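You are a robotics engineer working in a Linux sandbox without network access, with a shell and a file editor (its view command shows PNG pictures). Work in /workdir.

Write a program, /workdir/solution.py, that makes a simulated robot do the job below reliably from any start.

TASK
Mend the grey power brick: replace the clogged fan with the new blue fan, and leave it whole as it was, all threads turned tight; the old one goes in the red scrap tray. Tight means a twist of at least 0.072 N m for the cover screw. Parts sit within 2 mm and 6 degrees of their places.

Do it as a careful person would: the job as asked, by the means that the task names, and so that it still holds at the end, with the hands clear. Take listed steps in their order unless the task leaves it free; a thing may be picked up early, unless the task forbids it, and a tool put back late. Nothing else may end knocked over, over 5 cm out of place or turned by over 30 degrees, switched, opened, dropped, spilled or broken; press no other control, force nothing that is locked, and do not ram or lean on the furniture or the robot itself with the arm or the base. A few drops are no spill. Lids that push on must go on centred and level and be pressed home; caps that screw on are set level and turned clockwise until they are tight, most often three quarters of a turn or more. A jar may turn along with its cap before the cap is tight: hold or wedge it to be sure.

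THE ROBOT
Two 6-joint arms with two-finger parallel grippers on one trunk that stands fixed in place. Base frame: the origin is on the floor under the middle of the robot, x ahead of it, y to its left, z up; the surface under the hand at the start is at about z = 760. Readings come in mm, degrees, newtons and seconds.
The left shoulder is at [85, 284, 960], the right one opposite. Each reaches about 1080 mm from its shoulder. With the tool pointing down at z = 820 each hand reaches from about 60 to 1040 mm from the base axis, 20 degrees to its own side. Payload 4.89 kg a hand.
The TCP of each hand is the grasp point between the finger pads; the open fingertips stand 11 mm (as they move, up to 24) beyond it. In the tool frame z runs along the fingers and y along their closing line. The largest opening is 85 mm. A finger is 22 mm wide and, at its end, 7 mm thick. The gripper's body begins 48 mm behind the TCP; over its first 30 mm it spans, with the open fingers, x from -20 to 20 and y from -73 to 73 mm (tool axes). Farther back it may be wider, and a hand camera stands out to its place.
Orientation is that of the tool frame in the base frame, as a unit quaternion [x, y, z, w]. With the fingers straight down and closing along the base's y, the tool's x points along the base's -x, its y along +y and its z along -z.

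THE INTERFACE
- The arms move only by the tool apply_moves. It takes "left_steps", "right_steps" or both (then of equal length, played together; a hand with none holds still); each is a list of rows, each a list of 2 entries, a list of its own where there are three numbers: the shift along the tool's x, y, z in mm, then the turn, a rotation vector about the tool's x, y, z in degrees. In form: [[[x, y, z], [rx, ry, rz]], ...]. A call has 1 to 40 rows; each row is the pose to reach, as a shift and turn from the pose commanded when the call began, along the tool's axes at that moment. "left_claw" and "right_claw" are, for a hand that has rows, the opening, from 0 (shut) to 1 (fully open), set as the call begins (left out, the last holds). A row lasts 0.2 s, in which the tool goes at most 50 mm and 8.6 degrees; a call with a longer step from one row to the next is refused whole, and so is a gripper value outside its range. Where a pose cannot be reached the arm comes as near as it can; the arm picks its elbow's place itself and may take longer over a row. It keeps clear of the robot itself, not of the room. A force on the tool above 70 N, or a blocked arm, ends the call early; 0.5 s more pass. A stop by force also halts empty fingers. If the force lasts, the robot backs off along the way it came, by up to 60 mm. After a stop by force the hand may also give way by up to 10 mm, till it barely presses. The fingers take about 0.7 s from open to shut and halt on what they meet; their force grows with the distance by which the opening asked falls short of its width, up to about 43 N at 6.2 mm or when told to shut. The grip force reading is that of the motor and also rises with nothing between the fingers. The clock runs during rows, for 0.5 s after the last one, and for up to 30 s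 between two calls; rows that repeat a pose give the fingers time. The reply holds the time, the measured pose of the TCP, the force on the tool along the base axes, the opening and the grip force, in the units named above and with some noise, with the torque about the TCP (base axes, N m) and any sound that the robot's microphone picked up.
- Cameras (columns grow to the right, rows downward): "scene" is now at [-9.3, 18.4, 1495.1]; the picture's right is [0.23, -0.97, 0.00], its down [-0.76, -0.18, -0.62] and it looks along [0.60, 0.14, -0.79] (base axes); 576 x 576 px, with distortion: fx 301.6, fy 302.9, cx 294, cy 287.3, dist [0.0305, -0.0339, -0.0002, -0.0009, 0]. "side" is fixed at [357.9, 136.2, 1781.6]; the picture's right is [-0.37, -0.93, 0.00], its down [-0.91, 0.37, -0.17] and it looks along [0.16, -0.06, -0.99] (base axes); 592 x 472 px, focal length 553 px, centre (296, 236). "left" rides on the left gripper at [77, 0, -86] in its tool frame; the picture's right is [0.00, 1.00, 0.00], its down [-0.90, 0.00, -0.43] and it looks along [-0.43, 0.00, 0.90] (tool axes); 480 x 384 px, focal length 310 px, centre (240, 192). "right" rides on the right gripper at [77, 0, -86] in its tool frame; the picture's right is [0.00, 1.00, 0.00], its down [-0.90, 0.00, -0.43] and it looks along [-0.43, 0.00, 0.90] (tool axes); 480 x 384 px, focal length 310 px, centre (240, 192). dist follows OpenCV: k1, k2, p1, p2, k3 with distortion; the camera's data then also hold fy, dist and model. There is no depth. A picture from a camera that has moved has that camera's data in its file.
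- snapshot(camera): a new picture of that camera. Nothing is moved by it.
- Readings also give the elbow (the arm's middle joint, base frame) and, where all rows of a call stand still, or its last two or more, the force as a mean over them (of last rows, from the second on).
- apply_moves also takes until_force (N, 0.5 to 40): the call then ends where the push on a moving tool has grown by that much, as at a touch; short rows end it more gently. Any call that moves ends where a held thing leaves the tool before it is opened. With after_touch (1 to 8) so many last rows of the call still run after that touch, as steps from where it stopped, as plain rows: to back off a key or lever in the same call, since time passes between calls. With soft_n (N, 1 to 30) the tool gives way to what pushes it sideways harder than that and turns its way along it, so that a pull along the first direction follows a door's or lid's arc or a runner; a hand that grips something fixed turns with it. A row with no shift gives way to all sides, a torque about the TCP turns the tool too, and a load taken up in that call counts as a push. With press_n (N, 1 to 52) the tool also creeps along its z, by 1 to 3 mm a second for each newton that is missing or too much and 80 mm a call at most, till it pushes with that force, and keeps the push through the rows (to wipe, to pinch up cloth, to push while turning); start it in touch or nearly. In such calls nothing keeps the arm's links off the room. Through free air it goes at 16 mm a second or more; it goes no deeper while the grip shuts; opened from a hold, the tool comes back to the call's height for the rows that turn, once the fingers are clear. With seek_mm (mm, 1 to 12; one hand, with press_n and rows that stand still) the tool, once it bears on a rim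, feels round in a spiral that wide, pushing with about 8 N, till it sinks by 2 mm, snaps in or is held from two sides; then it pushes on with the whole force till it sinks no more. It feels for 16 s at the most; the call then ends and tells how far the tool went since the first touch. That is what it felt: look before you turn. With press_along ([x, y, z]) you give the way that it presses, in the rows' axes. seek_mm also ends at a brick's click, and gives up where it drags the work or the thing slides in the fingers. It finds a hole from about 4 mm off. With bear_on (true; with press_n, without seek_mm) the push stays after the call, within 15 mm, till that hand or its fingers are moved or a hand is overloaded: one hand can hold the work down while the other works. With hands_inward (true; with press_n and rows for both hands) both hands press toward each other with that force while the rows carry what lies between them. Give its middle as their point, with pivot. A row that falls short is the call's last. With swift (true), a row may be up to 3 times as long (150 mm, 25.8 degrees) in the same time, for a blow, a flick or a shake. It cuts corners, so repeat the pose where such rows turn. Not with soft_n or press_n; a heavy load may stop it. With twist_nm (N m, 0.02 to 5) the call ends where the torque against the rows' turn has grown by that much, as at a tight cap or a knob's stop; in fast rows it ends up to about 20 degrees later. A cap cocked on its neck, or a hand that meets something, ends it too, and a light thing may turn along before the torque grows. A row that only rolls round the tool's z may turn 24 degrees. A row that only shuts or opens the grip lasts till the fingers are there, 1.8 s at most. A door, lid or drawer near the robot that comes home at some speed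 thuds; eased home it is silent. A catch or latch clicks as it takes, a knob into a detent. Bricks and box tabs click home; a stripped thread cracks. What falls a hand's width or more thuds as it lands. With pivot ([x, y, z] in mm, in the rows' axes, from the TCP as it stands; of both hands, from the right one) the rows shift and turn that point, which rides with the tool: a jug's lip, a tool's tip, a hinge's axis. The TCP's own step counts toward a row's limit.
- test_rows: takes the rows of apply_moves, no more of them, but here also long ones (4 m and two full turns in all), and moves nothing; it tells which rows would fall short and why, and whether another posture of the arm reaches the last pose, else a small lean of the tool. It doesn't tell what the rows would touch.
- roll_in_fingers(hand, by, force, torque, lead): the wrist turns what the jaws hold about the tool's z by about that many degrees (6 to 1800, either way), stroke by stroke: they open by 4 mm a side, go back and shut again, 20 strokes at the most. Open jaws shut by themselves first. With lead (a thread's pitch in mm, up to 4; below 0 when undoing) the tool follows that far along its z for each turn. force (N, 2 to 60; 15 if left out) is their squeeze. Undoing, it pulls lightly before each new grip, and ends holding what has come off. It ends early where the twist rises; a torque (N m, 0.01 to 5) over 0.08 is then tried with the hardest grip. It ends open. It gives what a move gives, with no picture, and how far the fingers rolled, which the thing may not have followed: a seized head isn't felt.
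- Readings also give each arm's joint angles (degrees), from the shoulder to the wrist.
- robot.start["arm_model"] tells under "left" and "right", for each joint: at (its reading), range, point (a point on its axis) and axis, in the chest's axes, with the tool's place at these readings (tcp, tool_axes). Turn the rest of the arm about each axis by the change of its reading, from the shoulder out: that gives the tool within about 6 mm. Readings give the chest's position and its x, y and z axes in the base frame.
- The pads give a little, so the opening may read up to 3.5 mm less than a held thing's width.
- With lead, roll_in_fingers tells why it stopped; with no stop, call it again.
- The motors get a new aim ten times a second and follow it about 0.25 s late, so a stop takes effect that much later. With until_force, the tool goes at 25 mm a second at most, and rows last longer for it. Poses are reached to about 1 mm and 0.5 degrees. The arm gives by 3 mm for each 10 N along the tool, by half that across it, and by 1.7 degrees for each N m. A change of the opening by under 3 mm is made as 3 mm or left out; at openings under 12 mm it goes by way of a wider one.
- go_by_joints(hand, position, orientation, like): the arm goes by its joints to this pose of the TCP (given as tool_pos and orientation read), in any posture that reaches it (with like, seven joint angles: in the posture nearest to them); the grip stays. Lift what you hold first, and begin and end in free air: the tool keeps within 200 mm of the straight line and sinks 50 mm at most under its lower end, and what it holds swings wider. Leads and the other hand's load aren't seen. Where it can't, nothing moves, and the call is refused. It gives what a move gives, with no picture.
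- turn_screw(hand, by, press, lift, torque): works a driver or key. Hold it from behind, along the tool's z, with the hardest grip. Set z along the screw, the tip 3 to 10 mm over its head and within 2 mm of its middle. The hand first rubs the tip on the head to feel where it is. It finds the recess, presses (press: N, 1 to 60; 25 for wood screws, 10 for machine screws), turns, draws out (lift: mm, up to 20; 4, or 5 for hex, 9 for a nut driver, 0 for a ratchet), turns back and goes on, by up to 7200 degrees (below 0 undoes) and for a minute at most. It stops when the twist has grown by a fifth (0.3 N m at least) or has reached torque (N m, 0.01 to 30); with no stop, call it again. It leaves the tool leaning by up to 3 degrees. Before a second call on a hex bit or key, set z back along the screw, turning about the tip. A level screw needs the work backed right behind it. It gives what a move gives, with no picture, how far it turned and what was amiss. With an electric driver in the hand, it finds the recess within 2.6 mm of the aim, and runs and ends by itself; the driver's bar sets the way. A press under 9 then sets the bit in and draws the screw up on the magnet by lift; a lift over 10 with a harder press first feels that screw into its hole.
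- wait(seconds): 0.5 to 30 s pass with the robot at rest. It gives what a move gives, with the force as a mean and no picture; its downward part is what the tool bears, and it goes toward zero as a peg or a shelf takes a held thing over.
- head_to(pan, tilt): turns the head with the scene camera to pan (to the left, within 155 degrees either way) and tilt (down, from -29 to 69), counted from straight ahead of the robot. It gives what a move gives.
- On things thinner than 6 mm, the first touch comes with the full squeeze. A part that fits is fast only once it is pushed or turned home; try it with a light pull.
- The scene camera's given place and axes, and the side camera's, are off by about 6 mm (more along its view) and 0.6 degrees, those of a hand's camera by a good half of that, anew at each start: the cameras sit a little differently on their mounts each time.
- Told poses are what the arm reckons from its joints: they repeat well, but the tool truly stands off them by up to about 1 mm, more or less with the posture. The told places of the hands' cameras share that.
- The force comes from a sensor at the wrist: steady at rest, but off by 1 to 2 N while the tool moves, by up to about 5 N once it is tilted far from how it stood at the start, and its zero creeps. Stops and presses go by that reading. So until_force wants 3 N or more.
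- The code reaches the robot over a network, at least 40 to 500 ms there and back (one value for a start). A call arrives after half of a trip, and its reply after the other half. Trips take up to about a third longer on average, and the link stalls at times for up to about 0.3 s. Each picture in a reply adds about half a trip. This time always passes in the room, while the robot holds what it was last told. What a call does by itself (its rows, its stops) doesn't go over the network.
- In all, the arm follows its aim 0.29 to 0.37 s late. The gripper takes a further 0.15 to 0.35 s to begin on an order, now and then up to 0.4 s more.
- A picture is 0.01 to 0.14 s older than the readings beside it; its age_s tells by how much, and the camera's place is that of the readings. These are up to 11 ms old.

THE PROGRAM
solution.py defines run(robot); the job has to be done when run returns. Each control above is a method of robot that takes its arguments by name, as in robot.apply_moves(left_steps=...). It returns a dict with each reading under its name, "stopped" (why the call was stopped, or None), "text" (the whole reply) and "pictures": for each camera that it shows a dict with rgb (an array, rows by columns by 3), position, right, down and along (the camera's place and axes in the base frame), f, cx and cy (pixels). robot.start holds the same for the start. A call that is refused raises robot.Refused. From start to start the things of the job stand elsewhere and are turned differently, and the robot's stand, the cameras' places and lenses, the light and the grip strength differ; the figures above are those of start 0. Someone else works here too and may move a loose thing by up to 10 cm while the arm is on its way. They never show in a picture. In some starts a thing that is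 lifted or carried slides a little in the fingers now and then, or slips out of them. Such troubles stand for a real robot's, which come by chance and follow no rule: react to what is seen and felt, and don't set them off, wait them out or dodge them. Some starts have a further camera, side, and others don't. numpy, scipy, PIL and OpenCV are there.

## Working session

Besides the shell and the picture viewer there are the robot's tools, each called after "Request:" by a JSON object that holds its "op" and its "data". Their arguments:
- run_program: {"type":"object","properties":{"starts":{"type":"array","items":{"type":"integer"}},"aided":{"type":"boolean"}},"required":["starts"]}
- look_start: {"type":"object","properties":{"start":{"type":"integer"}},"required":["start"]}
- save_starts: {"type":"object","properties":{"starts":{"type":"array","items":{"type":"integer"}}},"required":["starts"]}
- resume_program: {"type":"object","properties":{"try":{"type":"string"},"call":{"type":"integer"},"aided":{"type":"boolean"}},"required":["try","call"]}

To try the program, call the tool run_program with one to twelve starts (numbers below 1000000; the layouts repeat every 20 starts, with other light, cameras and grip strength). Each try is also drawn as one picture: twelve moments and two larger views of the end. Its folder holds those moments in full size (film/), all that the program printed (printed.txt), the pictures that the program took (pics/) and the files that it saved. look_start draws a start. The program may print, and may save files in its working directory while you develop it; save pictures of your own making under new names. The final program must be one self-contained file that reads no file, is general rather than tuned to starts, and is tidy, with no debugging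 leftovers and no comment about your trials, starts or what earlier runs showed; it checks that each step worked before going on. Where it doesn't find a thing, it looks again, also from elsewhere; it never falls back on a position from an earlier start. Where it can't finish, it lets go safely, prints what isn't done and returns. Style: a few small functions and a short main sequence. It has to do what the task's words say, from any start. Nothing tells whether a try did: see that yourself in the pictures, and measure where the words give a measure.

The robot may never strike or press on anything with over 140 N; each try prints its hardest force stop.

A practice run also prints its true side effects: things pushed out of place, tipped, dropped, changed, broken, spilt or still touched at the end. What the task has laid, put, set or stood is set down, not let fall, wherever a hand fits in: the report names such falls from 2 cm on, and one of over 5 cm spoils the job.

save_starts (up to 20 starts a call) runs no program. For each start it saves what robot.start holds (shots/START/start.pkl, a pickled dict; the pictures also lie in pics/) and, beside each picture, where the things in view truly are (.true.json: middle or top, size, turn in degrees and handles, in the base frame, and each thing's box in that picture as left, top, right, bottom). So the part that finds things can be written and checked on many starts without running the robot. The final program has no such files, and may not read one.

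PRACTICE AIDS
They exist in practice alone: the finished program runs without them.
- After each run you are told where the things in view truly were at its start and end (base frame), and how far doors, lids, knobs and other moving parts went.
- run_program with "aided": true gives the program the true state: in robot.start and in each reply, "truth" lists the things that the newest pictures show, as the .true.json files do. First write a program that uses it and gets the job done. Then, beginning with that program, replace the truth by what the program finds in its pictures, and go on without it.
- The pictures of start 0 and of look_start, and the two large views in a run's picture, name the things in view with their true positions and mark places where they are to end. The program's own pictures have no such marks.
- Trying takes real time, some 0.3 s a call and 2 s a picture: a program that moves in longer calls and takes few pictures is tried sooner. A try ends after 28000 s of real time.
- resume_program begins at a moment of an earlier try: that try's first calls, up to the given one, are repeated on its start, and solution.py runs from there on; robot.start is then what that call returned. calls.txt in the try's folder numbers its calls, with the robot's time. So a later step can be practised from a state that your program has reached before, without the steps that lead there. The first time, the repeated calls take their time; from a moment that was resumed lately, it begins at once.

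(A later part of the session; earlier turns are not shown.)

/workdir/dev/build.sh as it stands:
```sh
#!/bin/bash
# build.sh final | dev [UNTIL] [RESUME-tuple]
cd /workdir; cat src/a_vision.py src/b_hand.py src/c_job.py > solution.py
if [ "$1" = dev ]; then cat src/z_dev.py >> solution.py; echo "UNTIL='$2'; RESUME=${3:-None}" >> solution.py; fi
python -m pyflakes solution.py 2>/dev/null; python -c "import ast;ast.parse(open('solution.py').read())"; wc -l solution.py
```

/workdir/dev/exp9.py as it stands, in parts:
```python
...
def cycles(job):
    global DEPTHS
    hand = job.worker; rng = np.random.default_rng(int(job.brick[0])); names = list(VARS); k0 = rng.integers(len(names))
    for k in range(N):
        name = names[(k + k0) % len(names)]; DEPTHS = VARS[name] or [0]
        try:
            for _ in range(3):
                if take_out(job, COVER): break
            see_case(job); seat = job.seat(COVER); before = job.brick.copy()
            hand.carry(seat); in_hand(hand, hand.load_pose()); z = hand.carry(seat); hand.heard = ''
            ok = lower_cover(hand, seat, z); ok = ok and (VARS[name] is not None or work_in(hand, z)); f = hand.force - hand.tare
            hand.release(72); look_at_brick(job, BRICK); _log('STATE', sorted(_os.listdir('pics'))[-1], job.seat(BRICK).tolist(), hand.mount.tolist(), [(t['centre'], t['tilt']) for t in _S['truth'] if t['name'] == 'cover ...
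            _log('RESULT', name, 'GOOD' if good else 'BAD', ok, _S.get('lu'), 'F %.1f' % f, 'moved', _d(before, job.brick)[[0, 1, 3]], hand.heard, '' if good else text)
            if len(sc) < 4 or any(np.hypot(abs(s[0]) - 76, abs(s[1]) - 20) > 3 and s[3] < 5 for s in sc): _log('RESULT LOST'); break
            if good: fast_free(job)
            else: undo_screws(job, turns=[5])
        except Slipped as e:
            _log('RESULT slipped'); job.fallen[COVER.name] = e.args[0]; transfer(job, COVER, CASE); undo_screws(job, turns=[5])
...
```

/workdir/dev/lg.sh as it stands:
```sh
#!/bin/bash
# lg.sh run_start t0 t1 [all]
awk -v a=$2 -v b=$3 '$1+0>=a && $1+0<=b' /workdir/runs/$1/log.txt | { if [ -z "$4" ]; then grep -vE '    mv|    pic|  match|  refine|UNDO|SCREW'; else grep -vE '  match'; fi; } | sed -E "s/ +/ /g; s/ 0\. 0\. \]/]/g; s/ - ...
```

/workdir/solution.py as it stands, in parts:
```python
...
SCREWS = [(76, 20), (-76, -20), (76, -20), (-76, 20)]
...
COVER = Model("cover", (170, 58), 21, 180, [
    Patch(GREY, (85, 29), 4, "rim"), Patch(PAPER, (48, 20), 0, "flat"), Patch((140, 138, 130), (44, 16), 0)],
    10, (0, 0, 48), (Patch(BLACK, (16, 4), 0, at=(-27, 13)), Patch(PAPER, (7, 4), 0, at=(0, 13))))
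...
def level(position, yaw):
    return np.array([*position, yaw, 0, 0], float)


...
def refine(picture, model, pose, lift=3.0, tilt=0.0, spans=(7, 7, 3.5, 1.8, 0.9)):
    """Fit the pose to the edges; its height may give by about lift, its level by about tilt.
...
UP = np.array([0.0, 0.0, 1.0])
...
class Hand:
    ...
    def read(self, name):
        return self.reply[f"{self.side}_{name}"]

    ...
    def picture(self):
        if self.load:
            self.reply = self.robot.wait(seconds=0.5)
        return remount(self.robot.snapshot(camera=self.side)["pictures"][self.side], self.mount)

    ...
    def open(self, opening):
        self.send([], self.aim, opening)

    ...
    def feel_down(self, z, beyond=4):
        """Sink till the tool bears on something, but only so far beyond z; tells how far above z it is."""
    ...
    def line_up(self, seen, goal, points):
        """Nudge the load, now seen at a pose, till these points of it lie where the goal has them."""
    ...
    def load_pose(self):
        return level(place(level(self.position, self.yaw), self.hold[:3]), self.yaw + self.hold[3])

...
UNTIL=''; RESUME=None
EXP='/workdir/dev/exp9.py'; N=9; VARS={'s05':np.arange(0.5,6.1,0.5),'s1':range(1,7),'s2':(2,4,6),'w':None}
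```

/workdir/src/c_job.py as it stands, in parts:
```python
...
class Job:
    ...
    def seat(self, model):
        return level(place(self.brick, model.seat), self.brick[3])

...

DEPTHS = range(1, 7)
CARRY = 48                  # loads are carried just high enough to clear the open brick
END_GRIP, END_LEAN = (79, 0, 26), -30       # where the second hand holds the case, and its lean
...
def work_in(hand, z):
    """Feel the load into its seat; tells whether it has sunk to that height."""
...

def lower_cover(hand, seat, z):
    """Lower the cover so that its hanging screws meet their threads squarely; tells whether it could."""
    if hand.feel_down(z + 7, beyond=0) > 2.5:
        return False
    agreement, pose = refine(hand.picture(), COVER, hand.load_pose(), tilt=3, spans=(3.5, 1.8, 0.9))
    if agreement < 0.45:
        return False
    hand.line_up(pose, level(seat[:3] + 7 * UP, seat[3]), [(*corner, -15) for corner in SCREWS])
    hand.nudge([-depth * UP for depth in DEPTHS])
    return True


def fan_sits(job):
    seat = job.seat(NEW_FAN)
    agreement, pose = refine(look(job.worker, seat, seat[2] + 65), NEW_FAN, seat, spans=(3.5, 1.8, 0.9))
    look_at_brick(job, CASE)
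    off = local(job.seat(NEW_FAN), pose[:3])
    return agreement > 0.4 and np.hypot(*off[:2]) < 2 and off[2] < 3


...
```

```bash
cd /workdir; python - <<'E'
p='src/c_job.py'; s=open(p).read()
a=s.index('def lower_cover'); b=s.index('def fan_sits')
s=s[:a]+'''def lower_cover(hand, seat, z):
    """Hold the cover just over its seat, each hanging screw over its thread; tells whether it could."""
    if hand.feel_down(z + DROP, beyond=0) > 2.5:
        return False
    agreement, pose = refine(hand.picture(), COVER, hand.load_pose(), tilt=3, spans=(3.5, 1.8, 0.9))
    if agreement > 0.45:
        hand.line_up(pose, level(seat[:3] + DROP * UP, seat[3]), [(*corner, -15) for corner in SCREWS])
        hand.load = None
        hand.open(72)
    return agreement > 0.45


'''+s[b:]
s=s.replace("DEPTHS = range(1, 7)\n","DROP = 12\n")
open(p,'w').write(s)
p='dev/exp9.py'; s=open(p).read()
s=s.replace("global DEPTHS","global DROP").replace("DEPTHS = VARS[name] or [0]","DROP = VARS[name]")
s=s.replace("; ok = ok and (VARS[name] is not None or work_in(hand, z))","")
open(p,'w').write(s)
E
dev/build.sh dev; echo "EXP='/workdir/dev/exp9.py'; N=12; VARS={'d9':9,'d13':13,'d18':18}" >> solution.py
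```

```text
1247 solution.py
```

Request:
{"op": "run_program", "data": {"starts": [0,3,5,7,9,15], "aided": true}}

```text
start 0: the program ran to its end; ended at 805 s after 441 calls; force stops 0; side effects: none; picture: runs/059_start0/film.png
truly, at the start (base frame, mm): grey power brick middle [759.0, 216.0, 777.0], turned -137.0 degrees; new blue fan middle [681.0, 106.0, 765.0], turned 23.0 degrees; brick cover middle [759.0, 216.0, 797.0], turned -137.0 degrees; cover screw middle [801.0, 282.0, 799.0], turned -137.0 degrees; cover screw middle [828.0, 253.0, 799.0], turned -137.0 degrees; cover screw middle [690.0, 178.0, 799.0], turned -137.0 degrees; cover screw middle [718.0, 149.0, 799.0], turned -137.0 degrees; scrap top [387.0, -52.0, 764.0], turned -138.0 degrees; laptop power button middle [726.0, -90.0, 769.0], slid to -0.0 (shut 0.0, open 2.0); red scrap tray middle [387.0, -52.0, 771.0], turned -138.0 degrees; cleaning cloth middle [553.0, -272.0, 761.0], its own corners [[540.0, -159.0, 761.0], [442.0, -281.0, 761.0], [563.0, -382.0, 761.0], [661.0, -259.0, 761.0]], 100% lying open; cross screwdriver middle [563.0, 175.0, 775.0], turned -149.0 degrees; laptop lid middle [878.0, -166.0, 881.0], turned to 108.1 degrees (shut 0.0, open 125.0); pen middle [647.0, -364.0, 765.0], turned -127.0 degrees; stapler arm middle [749.0, -383.0, 801.0], turned to -0.0 degrees (shut 0.0, open 9.0); laptop middle [885.0, -21.0, 768.0], turned 177.0 degrees
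truly, at the end (base frame, mm): grey power brick middle [758.0, 213.0, 777.0], turned -136.0 degrees; new blue fan middle [681.0, 106.0, 765.0], turned 23.0 degrees; brick cover middle [758.0, 213.0, 797.0], turned -136.0 degrees; cover screw middle [798.0, 280.0, 802.0], turned 65.0 degrees; cover screw middle [826.0, 252.0, 802.0], turned 62.0 degrees; cover screw middle [689.0, 175.0, 802.0], turned 59.0 degrees; cover screw middle [712.0, 152.0, 798.0], turned 39.0 degrees; scrap top [387.0, -52.0, 764.0], turned -138.0 degrees; cross screwdriver middle [563.0, 175.0, 775.0], turned -149.0 degrees; parts dish middle [902.0, 173.0, 770.0], turned -135.0 degrees; laptop middle [885.0, -21.0, 768.0], turned 177.0 degrees; laptop lid middle [878.0, -166.0, 881.0], turned to 108.1 degrees (shut 0.0, open 125.0); kitchen scale tare button middle [438.0, -756.0, 719.0], slid to -0.0 (shut 0.0, open 2.0)
truly, parts that move: laptop power button slides from 0 (shut) to 2 (open) mm: -0 at the start, -0 to -0 on the way, -0 at the end; laptop lid turns from 0 (shut) to 125 (open) degrees: 108.1 at the start, 108.1 to 108.1 on the way, 108.1 at the end; stapler arm turns from 0 (shut) to 9 (open) degrees: -0 at the start, -0 to -0 on the way, -0 at the end; kitchen scale tare button slides from 0 (shut) to 2 (open) mm: -0 at the start, -0 to -0 on the way, -0 at the end; blower rotor turns from 0 (shut) to 360 (open) degrees: -0 at the start, -0 to -0 on the way, -0 at the end
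FAILED in cycles 802.2 Trouble('a screw does not come undone')

start 3: the program ran to its end; ended at 1718 s after 861 calls; force stops 0; side effects: none; picture: runs/059_start3/film.png
truly, at the start (base frame, mm): grey power brick middle [711.0, 136.0, 777.0], turned -106.0 degrees; new blue fan middle [575.0, -18.0, 765.0], turned -77.0 degrees; brick cover middle [711.0, 136.0, 797.0], turned -106.0 degrees; cover screw middle [714.0, 214.0, 799.0], turned -106.0 degrees; cover screw middle [752.0, 203.0, 799.0], turned -106.0 degrees; cover screw middle [671.0, 69.0, 799.0], turned -106.0 degrees; cover screw middle [709.0, 57.0, 799.0], turned -106.0 degrees; scrap top [406.0, -106.0, 764.0], turned 129.0 degrees; red scrap tray middle [406.0, -106.0, 771.0], turned 129.0 degrees; laptop power button middle [725.0, -161.0, 769.0], slid to -0.0 (shut 0.0, open 2.0); cleaning cloth middle [552.0, -343.0, 761.0], its own corners [[540.0, -229.0, 761.0], [442.0, -352.0, 761.0], [563.0, -453.0, 761.0], [661.0, -330.0, 761.0]], 100% lying open; laptop lid middle [878.0, -237.0, 881.0], turned to 108.1 degrees (shut 0.0, open 125.0); cross screwdriver middle [518.0, 129.0, 775.0], turned -135.0 degrees; pen middle [647.0, -435.0, 765.0], turned -127.0 degrees
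truly, at the end (base frame, mm): grey power brick middle [712.0, 145.0, 777.0], turned -100.0 degrees; new blue fan middle [575.0, -18.0, 765.0], turned -77.0 degrees; brick cover middle [712.0, 144.0, 797.0], turned -99.0 degrees; cover screw middle [705.0, 223.0, 802.0], turned -94.0 degrees; cover screw middle [744.0, 216.0, 802.0], turned 152.0 degrees; cover screw middle [679.0, 73.0, 802.0], turned -154.0 degrees; cover screw middle [719.0, 67.0, 802.0], turned -169.0 degrees; scrap top [406.0, -106.0, 764.0], turned 129.0 degrees; parts dish middle [902.0, 103.0, 770.0], turned -135.0 degrees; cross screwdriver middle [518.0, 129.0, 775.0], turned -135.0 degrees; laptop middle [885.0, -92.0, 768.0], turned 177.0 degrees
truly, parts that move: laptop power button slides from 0 (shut) to 2 (open) mm: -0 at the start, -0 to -0 on the way, -0 at the end; laptop lid turns from 0 (shut) to 125 (open) degrees: 108.1 at the start, 108.1 to 108.1 on the way, 108.1 at the end
done 1714.0 real 2525

start 5: the program ran to its end; ended at 1223 s after 689 calls; force stops 0; side effects: none; picture: runs/059_start5/film.png
truly, at the start (base frame, mm): grey power brick middle [689.0, 75.0, 777.0], turned -146.0 degrees; new blue fan middle [450.0, 20.0, 765.0], turned -134.0 degrees; brick cover middle [689.0, 75.0, 797.0], turned -146.0 degrees; cover screw middle [741.0, 134.0, 799.0], turned -146.0 degrees; cover screw middle [763.0, 101.0, 799.0], turned -146.0 degrees; cover screw middle [615.0, 49.0, 799.0], turned -146.0 degrees; cover screw middle [637.0, 16.0, 799.0], turned -146.0 degrees; scrap top [395.0, -113.0, 764.0], turned -110.0 degrees; cross screwdriver middle [576.0, 91.0, 775.0], turned -138.0 degrees; red scrap tray middle [395.0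, -113.0, 771.0], turned -110.0 degrees; cleaning cloth middle [552.0, -343.0, 761.0], its own corners [[540.0, -229.0, 761.0], [442.0, -352.0, 761.0], [563.0, -453.0, 761.0], [661.0, -330.0, 761.0]], 100% lying open; laptop lid middle [878.0, -237.0, 881.0], turned to 108.1 degrees (shut 0.0, open 125.0); pen middle [647.0, -435.0, 765.0], turned -127.0 degrees
truly, at the end (base frame, mm): grey power brick middle [691.0, 73.0, 777.0], turned -146.0 degrees; new blue fan middle [450.0, 20.0, 765.0], turned -134.0 degrees; brick cover middle [691.0, 72.0, 797.0], turned -146.0 degrees; cover screw middle [743.0, 131.0, 802.0], turned 164.0 degrees; cover screw middle [765.0, 98.0, 802.0], turned 70.0 degrees; cover screw middle [617.0, 47.0, 802.0], turned 11.0 degrees; cover screw middle [639.0, 14.0, 802.0], turned 72.0 degrees; scrap top [395.0, -113.0, 764.0], turned -110.0 degrees; parts dish middle [902.0, 103.0, 770.0], turned -135.0 degrees; cross screwdriver middle [576.0, 91.0, 775.0], turned -138.0 degrees; laptop middle [885.0, -92.0, 768.0], turned 177.0 degrees; laptop power button middle [725.0, -161.0, 769.0], slid to -0.0 (shut 0.0, open 2.0); laptop lid middle [878.0, -237.0, 881.0], turned to 108.1 degrees (shut 0.0, open 125.0); kitchen scale tare button middle [438.0, -827.0, 719.0], slid to -0.0 (shut 0.0, open 2.0)
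truly, parts that move: laptop lid turns from 0 (shut) to 125 (open) degrees: 108.1 at the start, 108.1 to 108.1 on the way, 108.1 at the end; kitchen scale tare button slides from 0 (shut) to 2 (open) mm: -0 at the start, -0 to -0 on the way, -0 at the end; laptop power button slides from 0 (shut) to 2 (open) mm: -0 at the start, -0 to -0 on the way, -0 at the end; stapler arm turns from 0 (shut) to 9 (open) degrees: -0 at the start, -0 to -0 on the way, -0 at the end; blower rotor turns from 0 (shut) to 360 (open) degrees: -0 at the start, -0 to -0 on the way, -0 at the end
done 1219.5 real 1684

start 7: the program ran to its end; ended at 902 s after 465 calls; force stops 0; side effects: none; picture: runs/059_start7/film.png
truly, at the start (base frame, mm): grey power brick middle [705.0, 126.0, 777.0], turned -130.0 degrees; new blue fan middle [582.0, -4.0, 765.0], turned -5.0 degrees; brick cover middle [705.0, 126.0, 797.0], turned -130.0 degrees; cover screw middle [739.0, 197.0, 799.0], turned -130.0 degrees; cover screw middle [770.0, 171.0, 799.0], turned -130.0 degrees; cover screw middle [641.0, 81.0, 799.0], turned -130.0 degrees; cover screw middle [672.0, 55.0, 799.0], turned -130.0 degrees; scrap top [349.0, -82.0, 764.0], turned -137.0 degrees; cross screwdriver middle [577.0, 140.0, 775.0], turned -145.0 degrees; cleaning cloth middle [552.0, -343.0, 761.0], its own corners [[540.0, -229.0, 761.0], [442.0, -352.0, 761.0], [563.0, -453.0, 761.0], [661.0, -330.0, 761.0]], 100% lying open; red scrap tray middle [349.0, -82.0, 771.0], turned -137.0 degrees; laptop lid middle [878.0, -237.0, 881.0], turned to 108.1 degrees (shut 0.0, open 125.0); pen middle [647.0, -435.0, 765.0], turned -127.0 degrees
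truly, at the end (base frame, mm): grey power brick middle [707.0, 118.0, 777.0], turned -131.0 degrees; new blue fan middle [582.0, -4.0, 765.0], turned -5.0 degrees; brick cover middle [707.0, 119.0, 802.0], turned -131.0 degrees; cover screw middle [741.0, 189.0, 802.0], turned 90.0 degrees; cover screw middle [772.0, 163.0, 802.0], turned 114.0 degrees; cover screw middle [642.0, 74.0, 802.0], turned 75.0 degrees; cover screw middle [673.0, 48.0, 802.0], turned 84.0 degrees; scrap top [349.0, -82.0, 764.0], turned -137.0 degrees; cross screwdriver middle [577.0, 140.0, 775.0], turned -145.0 degrees; parts dish middle [902.0, 103.0, 770.0], turned -135.0 degrees; laptop middle [885.0, -92.0, 768.0], turned 177.0 degrees; laptop lid middle [878.0, -237.0, 881.0], turned to 108.1 degrees (shut 0.0, open 125.0); kitchen scale tare button middle [438.0, -827.0, 719.0], slid to -0.0 (shut 0.0, open 2.0); red scrap tray middle [349.0, -82.0, 771.0], turned -137.0 degrees
truly, parts that move: laptop lid turns from 0 (shut) to 125 (open) degrees: 108.1 at the start, 108.1 to 108.1 on the way, 108.1 at the end; kitchen scale tare button slides from 0 (shut) to 2 (open) mm: -0 at the start, -0 to -0 on the way, -0 at the end; laptop power button slides from 0 (shut) to 2 (open) mm: -0 at the start, -0 to -0 on the way, -0 at the end; blower rotor turns from 0 (shut) to 360 (open) degrees: -0 at the start, -0 to -0 on the way, -0 at the end
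FAILED in cycles 897.9 Trouble('the fingers do not get round a screw')

start 9: the program ran to its end; ended at 1267 s after 652 calls; force stops 0; side effects: none; picture: runs/059_start9/film.png
truly, at the start (base frame, mm): grey power brick middle [634.0, 10.0, 777.0], turned -141.0 degrees; new blue fan middle [456.0, -27.0, 765.0], turned -103.0 degrees; brick cover middle [634.0, 10.0, 797.0], turned -141.0 degrees; cover screw middle [681.0, 73.0, 799.0], turned -141.0 degrees; cover screw middle [706.0, 42.0, 799.0], turned -141.0 degrees; scrap top [404.0, -150.0, 764.0], turned -101.0 degrees; cleaning cloth middle [553.0, -343.0, 761.0], its own corners [[540.0, -229.0, 761.0], [442.0, -352.0, 761.0], [563.0, -452.0, 761.0], [661.0, -330.0, 761.0]], 100% lying open; laptop lid middle [878.0, -237.0, 881.0], turned to 108.1 degrees (shut 0.0, open 125.0); pen middle [647.0, -435.0, 765.0], turned -127.0 degrees; stapler arm middle [749.0, -454.0, 801.0], turned to -0.0 degrees (shut 0.0, open 9.0); laptop power button middle [726.0, -161.0, 769.0], slid to -0.0 (shut 0.0, open 2.0); stapler middle [750.0, -452.0, 776.0], turned -123.0 degrees; red scrap tray middle [404.0, -150.0, 771.0], turned -101.0 degrees; cross screwdriver middle [593.0, 139.0, 775.0], turned -104.0 degrees; laptop middle [885.0, -92.0, 768.0], turned 177.0 degrees
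truly, at the end (base frame, mm): grey power brick middle [629.0, 5.0, 777.0], turned -141.0 degrees; new blue fan middle [456.0, -27.0, 765.0], turned -103.0 degrees; brick cover middle [629.0, 5.0, 797.0], turned -141.0 degrees; cover screw middle [675.0, 68.0, 802.0], turned 46.0 degrees; cover screw middle [700.0, 37.0, 802.0], turned 90.0 degrees; cover screw middle [557.0, -28.0, 802.0], turned -91.0 degrees; cover screw middle [590.0, -56.0, 798.0], turned -72.0 degrees; scrap top [404.0, -150.0, 764.0], turned -101.0 degrees; laptop power button middle [726.0, -161.0, 769.0], slid to -0.0 (shut 0.0, open 2.0); cross screwdriver middle [593.0, 139.0, 775.0], turned -104.0 degrees; red scrap tray middle [404.0, -150.0, 771.0], turned -101.0 degrees; laptop lid middle [878.0, -237.0, 881.0], turned to 108.1 degrees (shut 0.0, open 125.0); cleaning cloth middle [553.0, -343.0, 761.0], its own corners [[540.0, -229.0, 761.0], [442.0, -352.0, 761.0], [563.0, -452.0, 761.0], [661.0, -330.0, 761.0]], 100% lying open; laptop middle [885.0, -92.0, 768.0], turned 177.0 degrees; kitchen scale tare button middle [438.0, -827.0, 719.0], slid to -0.0 (shut 0.0, open 2.0)
truly, parts that move: laptop lid turns from 0 (shut) to 125 (open) degrees: 108.1 at the start, 108.1 to 108.1 on the way, 108.1 at the end; stapler arm turns from 0 (shut) to 9 (open) degrees: -0 at the start, -0 to -0 on the way, -0 at the end; laptop power button slides from 0 (shut) to 2 (open) mm: -0 at the start, -0 to -0 on the way, -0 at the end; kitchen scale tare button slides from 0 (shut) to 2 (open) mm: -0 at the start, -0 to -0 on the way, -0 at the end
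FAILED in cycles 1263.6 Trouble('a screw does not come undone')

start 15: the program ran to its end; ended at 1184 s after 745 calls; force stops 0; side effects: none; picture: runs/059_start15/film.png
truly, at the start (base frame, mm): grey power brick middle [624.0, 100.0, 777.0], turned -140.0 degrees; new blue fan middle [454.0, 133.0, 765.0], turned -141.0 degrees; brick cover middle [624.0, 100.0, 797.0], turned -140.0 degrees; cover screw middle [669.0, 164.0, 799.0], turned -140.0 degrees; cover screw middle [695.0, 134.0, 799.0], turned -140.0 degrees; cover screw middle [553.0, 67.0, 799.0], turned -140.0 degrees; cover screw middle [578.0, 36.0, 799.0], turned -140.0 degrees; scrap top [379.0, 28.0, 764.0], turned -143.0 degrees; cleaning cloth middle [588.0, -237.0, 761.0], its own corners [[576.0, -123.0, 761.0], [477.0, -246.0, 761.0], [598.0, -346.0, 761.0], [697.0, -224.0, 761.0]], 100% lying open; laptop power button middle [761.0, -55.0, 769.0], slid to -0.0 (shut 0.0, open 2.0); cross screwdriver middle [607.0, 219.0, 775.0], turned -148.0 degrees; laptop lid middle [913.0, -131.0, 881.0], turned to 108.1 degrees (shut 0.0, open 125.0); pen middle [682.0, -329.0, 765.0], turned -127.0 degrees; stapler arm middle [784.0, -348.0, 801.0], turned to -0.0 degrees (shut 0.0, open 9.0); stapler middle [785.0, -346.0, 776.0], turned -123.0 degrees; red scrap tray middle [379.0, 28.0, 771.0], turned -143.0 degrees
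truly, at the end (base frame, mm): grey power brick middle [619.0, 100.0, 777.0], turned -141.0 degrees; new blue fan middle [454.0, 133.0, 765.0], turned -141.0 degrees; brick cover middle [618.0, 100.0, 797.0], turned -141.0 degrees; cover screw middle [665.0, 163.0, 802.0], turned 67.0 degrees; cover screw middle [690.0, 132.0, 802.0], turned 75.0 degrees; cover screw middle [547.0, 68.0, 802.0], turned 73.0 degrees; cover screw middle [572.0, 37.0, 802.0], turned 42.0 degrees; scrap top [379.0, 28.0, 764.0], turned -143.0 degrees; cross screwdriver middle [607.0, 219.0, 775.0], turned -148.0 degrees; laptop power button middle [761.0, -55.0, 769.0], slid to -0.0 (shut 0.0, open 2.0); laptop middle [920.0, 14.0, 768.0], turned 177.0 degrees; parts dish middle [937.0, 209.0, 770.0], turned -135.0 degrees; laptop lid middle [913.0, -131.0, 881.0], turned to 108.1 degrees (shut 0.0, open 125.0); kitchen scale tare button middle [473.0, -720.0, 719.0], slid to -0.0 (shut 0.0, open 2.0); red scrap tray middle [379.0, 28.0, 771.0], turned -143.0 degrees
truly, parts that move: laptop power button slides from 0 (shut) to 2 (open) mm: -0 at the start, -0 to -0 on the way, -0 at the end; laptop lid turns from 0 (shut) to 125 (open) degrees: 108.1 at the start, 108.1 to 108.1 on the way, 108.1 at the end; stapler arm turns from 0 (shut) to 9 (open) degrees: -0 at the start, -0 to -0 on the way, -0 at the end; kitchen scale tare button slides from 0 (shut) to 2 (open) mm: -0 at the start, -0 to -0 on the way, -0 at the end
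done 1180.6 real 1804
```

```bash
cd /workdir; cat > dev/cyc.sh <<'E'
#!/bin/bash
cd /workdir; for f in runs/$1_*/log.txt; do echo $f; grep -E 'RESULT' $f | sed -E 's/.*RESULT //; s/array//; s/  */ /g; s/True //; s/\(([0-9]+), \(\[[^]]*\]\)\)/n\1/; s/F [-0-9.]+ moved//' | cut -c1-150; done
cat runs/$1_*/log.txt | grep -oE 'RESULT [a-z0-9]+ (GOOD|BAD)' | sort | uniq -c
E
chmod +x dev/cyc.sh; dev/cyc.sh 059
```

```text
runs/059_start0/log.txt
d18 GOOD n8  [ 0.1 0. -0.2] 
d9 GOOD n0  [ 0.4 -0.4 0.4] 
runs/059_start15/log.txt
d13 GOOD n15  [0.1 0. 0. ] 
d18 GOOD n9  [0.3 0.2 0.1] 
d9 GOOD n9  [-0.2 0.1 0.1] 
d13 GOOD n8  [-0.2 -0.2 -0.1] 
d18 GOOD n8  [ 0. -0.1 -0.3] 
d9 GOOD n8  [-0.3 0.2 -0.1] 
d13 GOOD n2  [-0.2 -0.3 0.2] 
d18 GOOD n3  [-0.1 0.3 -0.1] 
d9 GOOD n11  [-0.1 -0.1 0.2] 
d13 GOOD n4  [-0.1 0.2 0. ] 
d18 GOOD n11  [ 0. -0.2 0.4] 
d9 GOOD n0  [-0.1 -0.3 0.4] 
runs/059_start3/log.txt
d13 GOOD n7  [ 0.2 0.1 -0.1] 
d18 GOOD n0  [-0.1 0.1 0. ] 
d9 GOOD False n0  [-4.1 2.9 3. ] 
d13 GOOD n3  [ 0. 0.1 -0. ] 
d18 GOOD n5  [-0.2 -0.1 -0.1] 
d9 GOOD n16  [-0.1 0.3 0.1] 
d13 GOOD n14  [0.3 0.2 0.3] 
d18 GOOD n5  [ 0.3 0. -0.2] 
d9 BAD n0  [-0.5 -0.5 0.3] c z39 t3 (-75 -20 42 t0) (-75 20 42 t0) (76 -22 43 t8) (77 19 42 t0)
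d13 GOOD n10  [0.2 0. 0.4] 
d18 GOOD n1  [ 0.1 -0. -0. ] 
d9 BAD n16  [ 0.4 -1.3 0.6] c z39 t3 (-75 -20 43 t0) (-77 20 43 t0) (77 -20 42 t0) (75 20 42 t0)
runs/059_start5/log.txt
d9 GOOD n9  [-0. -0.1 0.1] 
d13 GOOD n4  [0.2 0.1 0.5] 
d18 GOOD n4  [-0. 0.3 0.1] 
d9 GOOD n6  [0.2 0.1 0.5] 
d13 GOOD n5  [ 0.1 -0.4 -0. ] 
d18 GOOD n15  [0.2 0. 0.2] 
d9 GOOD n3  [ 0.4 -0.1 0.4] 
d13 GOOD n10  [0. 0.1 0.1] 
d18 GOOD n1  [-0.3 0.1 -0.3] 
d9 GOOD n14  [ 0.3 -0.1 -0.1] 
d13 GOOD n13  [ 0.1 -0.1 -0.6] 
d18 GOOD n1  [0.2 0.2 0.2] 
runs/059_start7/log.txt
d13 GOOD n14  [-0. -0.1 -0.5] 
d18 GOOD n9  [-0.1 -0.1 -0.1] 
d9 GOOD n5  [ 0.4 -0. -0.6] 
d13 GOOD n3  [ 0. -0.1 -0.1] 
d18 GOOD n3  [-0.1 -0. -0.3] 
d9 BAD n2  [ 0.1 5.9 -0.2] c z44 t0 (-77 -22 42 t0) (-76 19 45 t0) (76 -20 42 t0) (75 19 45 t0)
runs/059_start9/log.txt
d13 GOOD n5  [-0.1 -0.1 -0. ] 
d18 GOOD n6  [-0. -0.3 0. ] 
d9 GOOD n4  [-0. -0.1 0.2] 
d13 GOOD n14  [0.1 0.2 0.4] 
d18 GOOD n16  [ 0.1 -0.1 -0.5] 
d9 GOOD n7  [ 0.1 0.4 -0. ] 
     16 RESULT d13 GOOD
     17 RESULT d18 GOOD
      3 RESULT d9 BAD
     14 RESULT d9 GOOD
```

```bash
cd /workdir; for s in 0 9; do t=$(grep 'RESULT' runs/059_start$s/log.txt | tail -1 | awk '{print $1}'); echo == $s $t; W=130 dev/lg.sh 059_start$s $(python -c "print($t+1)") $(python -c "print($t+65)") all | grep -vE 'STATE|  pic' | cut -c1-130 | tail -22; done
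```

```text
== 0 386.4
 426.3 #224 mv l 1 {claw: 0.0} [756.6, 212.5, 817.1] j7 49.8 F [0.1, 0.0, -0.1] Tz 0.0 op 58.1 gf 42.2 
 426.3 #224 grip (left cover [756.8 212.81 807.92 224.04] 44.04) -> True
 429.3 #225 mv l 11 [756.6, 212.3, 837.6] j7 49.8 F [0.0, 0.1, -6.1] Tz 0.0 op 58.1 gf 42.5 
 430.6 #226 mv l 3 {until_force: 8} [756.3, 212.5, 823.3] j7 49.9 F [-0.4, 0.0, -3.3] Tz 0.02 op 58.1 gf 42.5 
 432.5 #227 mv l 11 {until_force: 4} [756.8, 212.6, 820.8] j7 50.0 F [0.6, -0.3, -3.0] Tz 0.01 op 58.1 gf 42.6 STOP 7  force on th
 432.5 #227 feel_down (left 817.10) -> 3.70
 434.5 #228 mv l 4 {claw: 0.847} [757.1, 213.8, 876.3] j7 49.4 F [-0.1, 0.0, -0.3] Tz 0.01 op 72.0 gf 0.1 
 436.8 #229 mv l 6 {swift: 1, claw: 1.0} [786.8, 182.6, 872.9] j7 -37.8 F [-0.6, 0.5, -0.3] Tz 0.02 op 84.7 gf 0.0 
 436.8 #230 pic left 270_left.png
 436.8 #230 refine (power brick [756.8 212.81 807.92 224.04]) -> (0.98 [757.05 212.96 808.34 224.16])
 436.8 #230 locate (left power brick [756.8 212.81 807.92 224.04]) -> [757.05 212.96 807.92 224.16]
 440.4 #231 mv l 8 {swift: 1, claw: 0.176} [716.5, 146.2, 846.0] j7 -165.0 F [0.5, 0.2, 0.1] Tz 0.01 op 15.1 gf 0.1 
 441.5 #232 mv l 2 {until_force: 8} [716.3, 145.9, 837.7] j7 -165.1 F [0.0, 0.3, 0.2] Tz 0.03 op 15.1 gf 0.0 
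 443.4 #233 mv l 10 {until_force: 4} [717.0, 145.9, 835.9] j7 -165.1 F [0.0, -0.2, 1.0] Tz 0.03 op 15.1 gf 0.1 STOP 6  force on th
 443.4 #233 feel_down (left 832.13) -> 3.77
 444.6 #234 mv l 2 {claw: 0.176} [715.7, 145.8, 835.9] j7 -164.9 F [0.3, 0.0, -0.1] Tz 0.02 op 15.1 gf 0.1 
 446.1 #235 mv l 2 {claw: 0.0} [715.7, 145.9, 835.9] j7 -160.0 F [-0.1, 0.1, 0.4] Tz 0.01 op 0.0 gf 30.8 
 447.8 #236 mv l 2 {claw: 0.176} [716.1, 145.7, 861.0] j7 -160.2 F [-0.2, 0.0, -0.9] Tz 0.0 op 14.9 gf 0.1 
 451.4 #237 mv l 8 {swift: 1, claw: 1.0} [786.4, 182.6, 872.6] j7 -37.7 F [-0.4, 0.0, -0.2] Tz 0.01 op 85.2 gf 0.1 
 451.4 #238 pic left 279_left.png
 451.4 #238 refine (power brick [757.05 212.96 807.92 224.16]) -> (0.94 [757.22 212.68 808.34 224.14])
 451.4 #238 locate (left power brick [757.05 212.96 807.92 224.16]) -> [757.22 212.68 807.92 224.14]
== 9 792.8
 827.8 #431 mv l 3 {swift: 1, claw: 1.0} [655.7, -25.2, 873.3] j7 -24.9 F [1.1, 1.3, -0.3] Tz 0.02 op 85.2 gf 0.1 
 827.8 #432 pic left 483_left.png
 827.8 #432 refine (power brick [630. 7.35 807.52 218.9]) -> (0.97 [629.81 7.62 807.87 218.29])
 827.8 #432 locate (left power brick [630. 7.35 807.52 218.9]) -> [629.81 7.62 807.52 218.29]
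 830.9 #433 mv l 6 {swift: 1, claw: 0.847} [630.0, 7.9, 871.7] j7 63.1 F [0.9, 1.3, -0.5] Tz 0.01 op 72.5 gf 0.2 
 834.0 #434 mv l 11 {until_force: 8} [629.5, 7.5, 816.6] j7 63.1 F [0.9, 1.2, -0.8] Tz 0.03 op 72.5 gf 0.1 
 836.2 #435 mv l 1 {claw: 0.0} [629.4, 7.7, 816.7] j7 63.1 F [0.8, 1.0, -0.9] Tz 0.03 op 58.1 gf 39.5 
 836.2 #435 grip (left cover [629.81 7.62 807.52 218.29] 38.29) -> True
 839.4 #436 mv l 11 [629.3, 7.4, 837.2] j7 63.1 F [0.9, 0.3, -5.3] Tz 0.04 op 58.1 gf 39.2 
 841.0 #437 mv l 3 {until_force: 8} [629.3, 7.7, 822.4] j7 63.3 F [1.4, 1.7, -3.7] Tz 0.01 op 58.1 gf 39.6 
 843.4 #438 mv l 10 {until_force: 4} [629.5, 7.4, 818.9] j7 63.3 F [1.2, 0.7, -2.1] Tz 0.02 op 58.1 gf 39.9 STOP 8  force on the t
 843.4 #438 feel_down (left 816.70) -> 2.20
 845.5 #439 mv l 4 {claw: 0.847} [630.1, 7.5, 873.8] j7 63.0 F [0.8, 1.3, -0.7] Tz -0.01 op 72.0 gf 0.1 
 848.0 #440 mv l 6 {swift: 1, claw: 1.0} [656.6, -24.4, 872.6] j7 -25.4 F [0.7, 0.9, -1.3] Tz 0.02 op 85.2 gf 0.0 
 848.0 #441 pic left 492_left.png
 848.0 #441 refine (power brick [628.09 6.27 807.52 218.29]) -> (0.98 [629.07 6.93 807.82 218.82])
 848.0 #441 locate (left power brick [629.81 7.62 807.52 218.29]) -> [629.07 6.93 807.52 218.82]
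 852.3 #442 mv l 9 {swift: 1, claw: 0.176} [582.2, -56.3, 845.5] j7 -165.1 F [0.7, 1.5, -0.8] Tz 0.01 op 14.9 gf 0.1 
 853.7 #443 mv l 2 {until_force: 8} [582.5, -55.9, 837.9] j7 -164.9 F [0.7, 0.7, -0.9] Tz 0.02 op 14.9 gf 0.0 
 855.9 #444 mv l 11 {until_force: 4} [582.7, -56.1, 834.7] j7 -164.9 F [1.0, 1.2, 0.1] Tz 0.0 op 14.9 gf 0.1 STOP 7  force on the 
 855.9 #444 feel_down (left 831.73) -> 2.97
 857.2 #445 mv l 2 {claw: 0.176} [582.7, -56.9, 835.3] j7 -165.0 F [0.5, 1.4, -0.2] Tz 0.02 op 14.9 gf 0.3 
```

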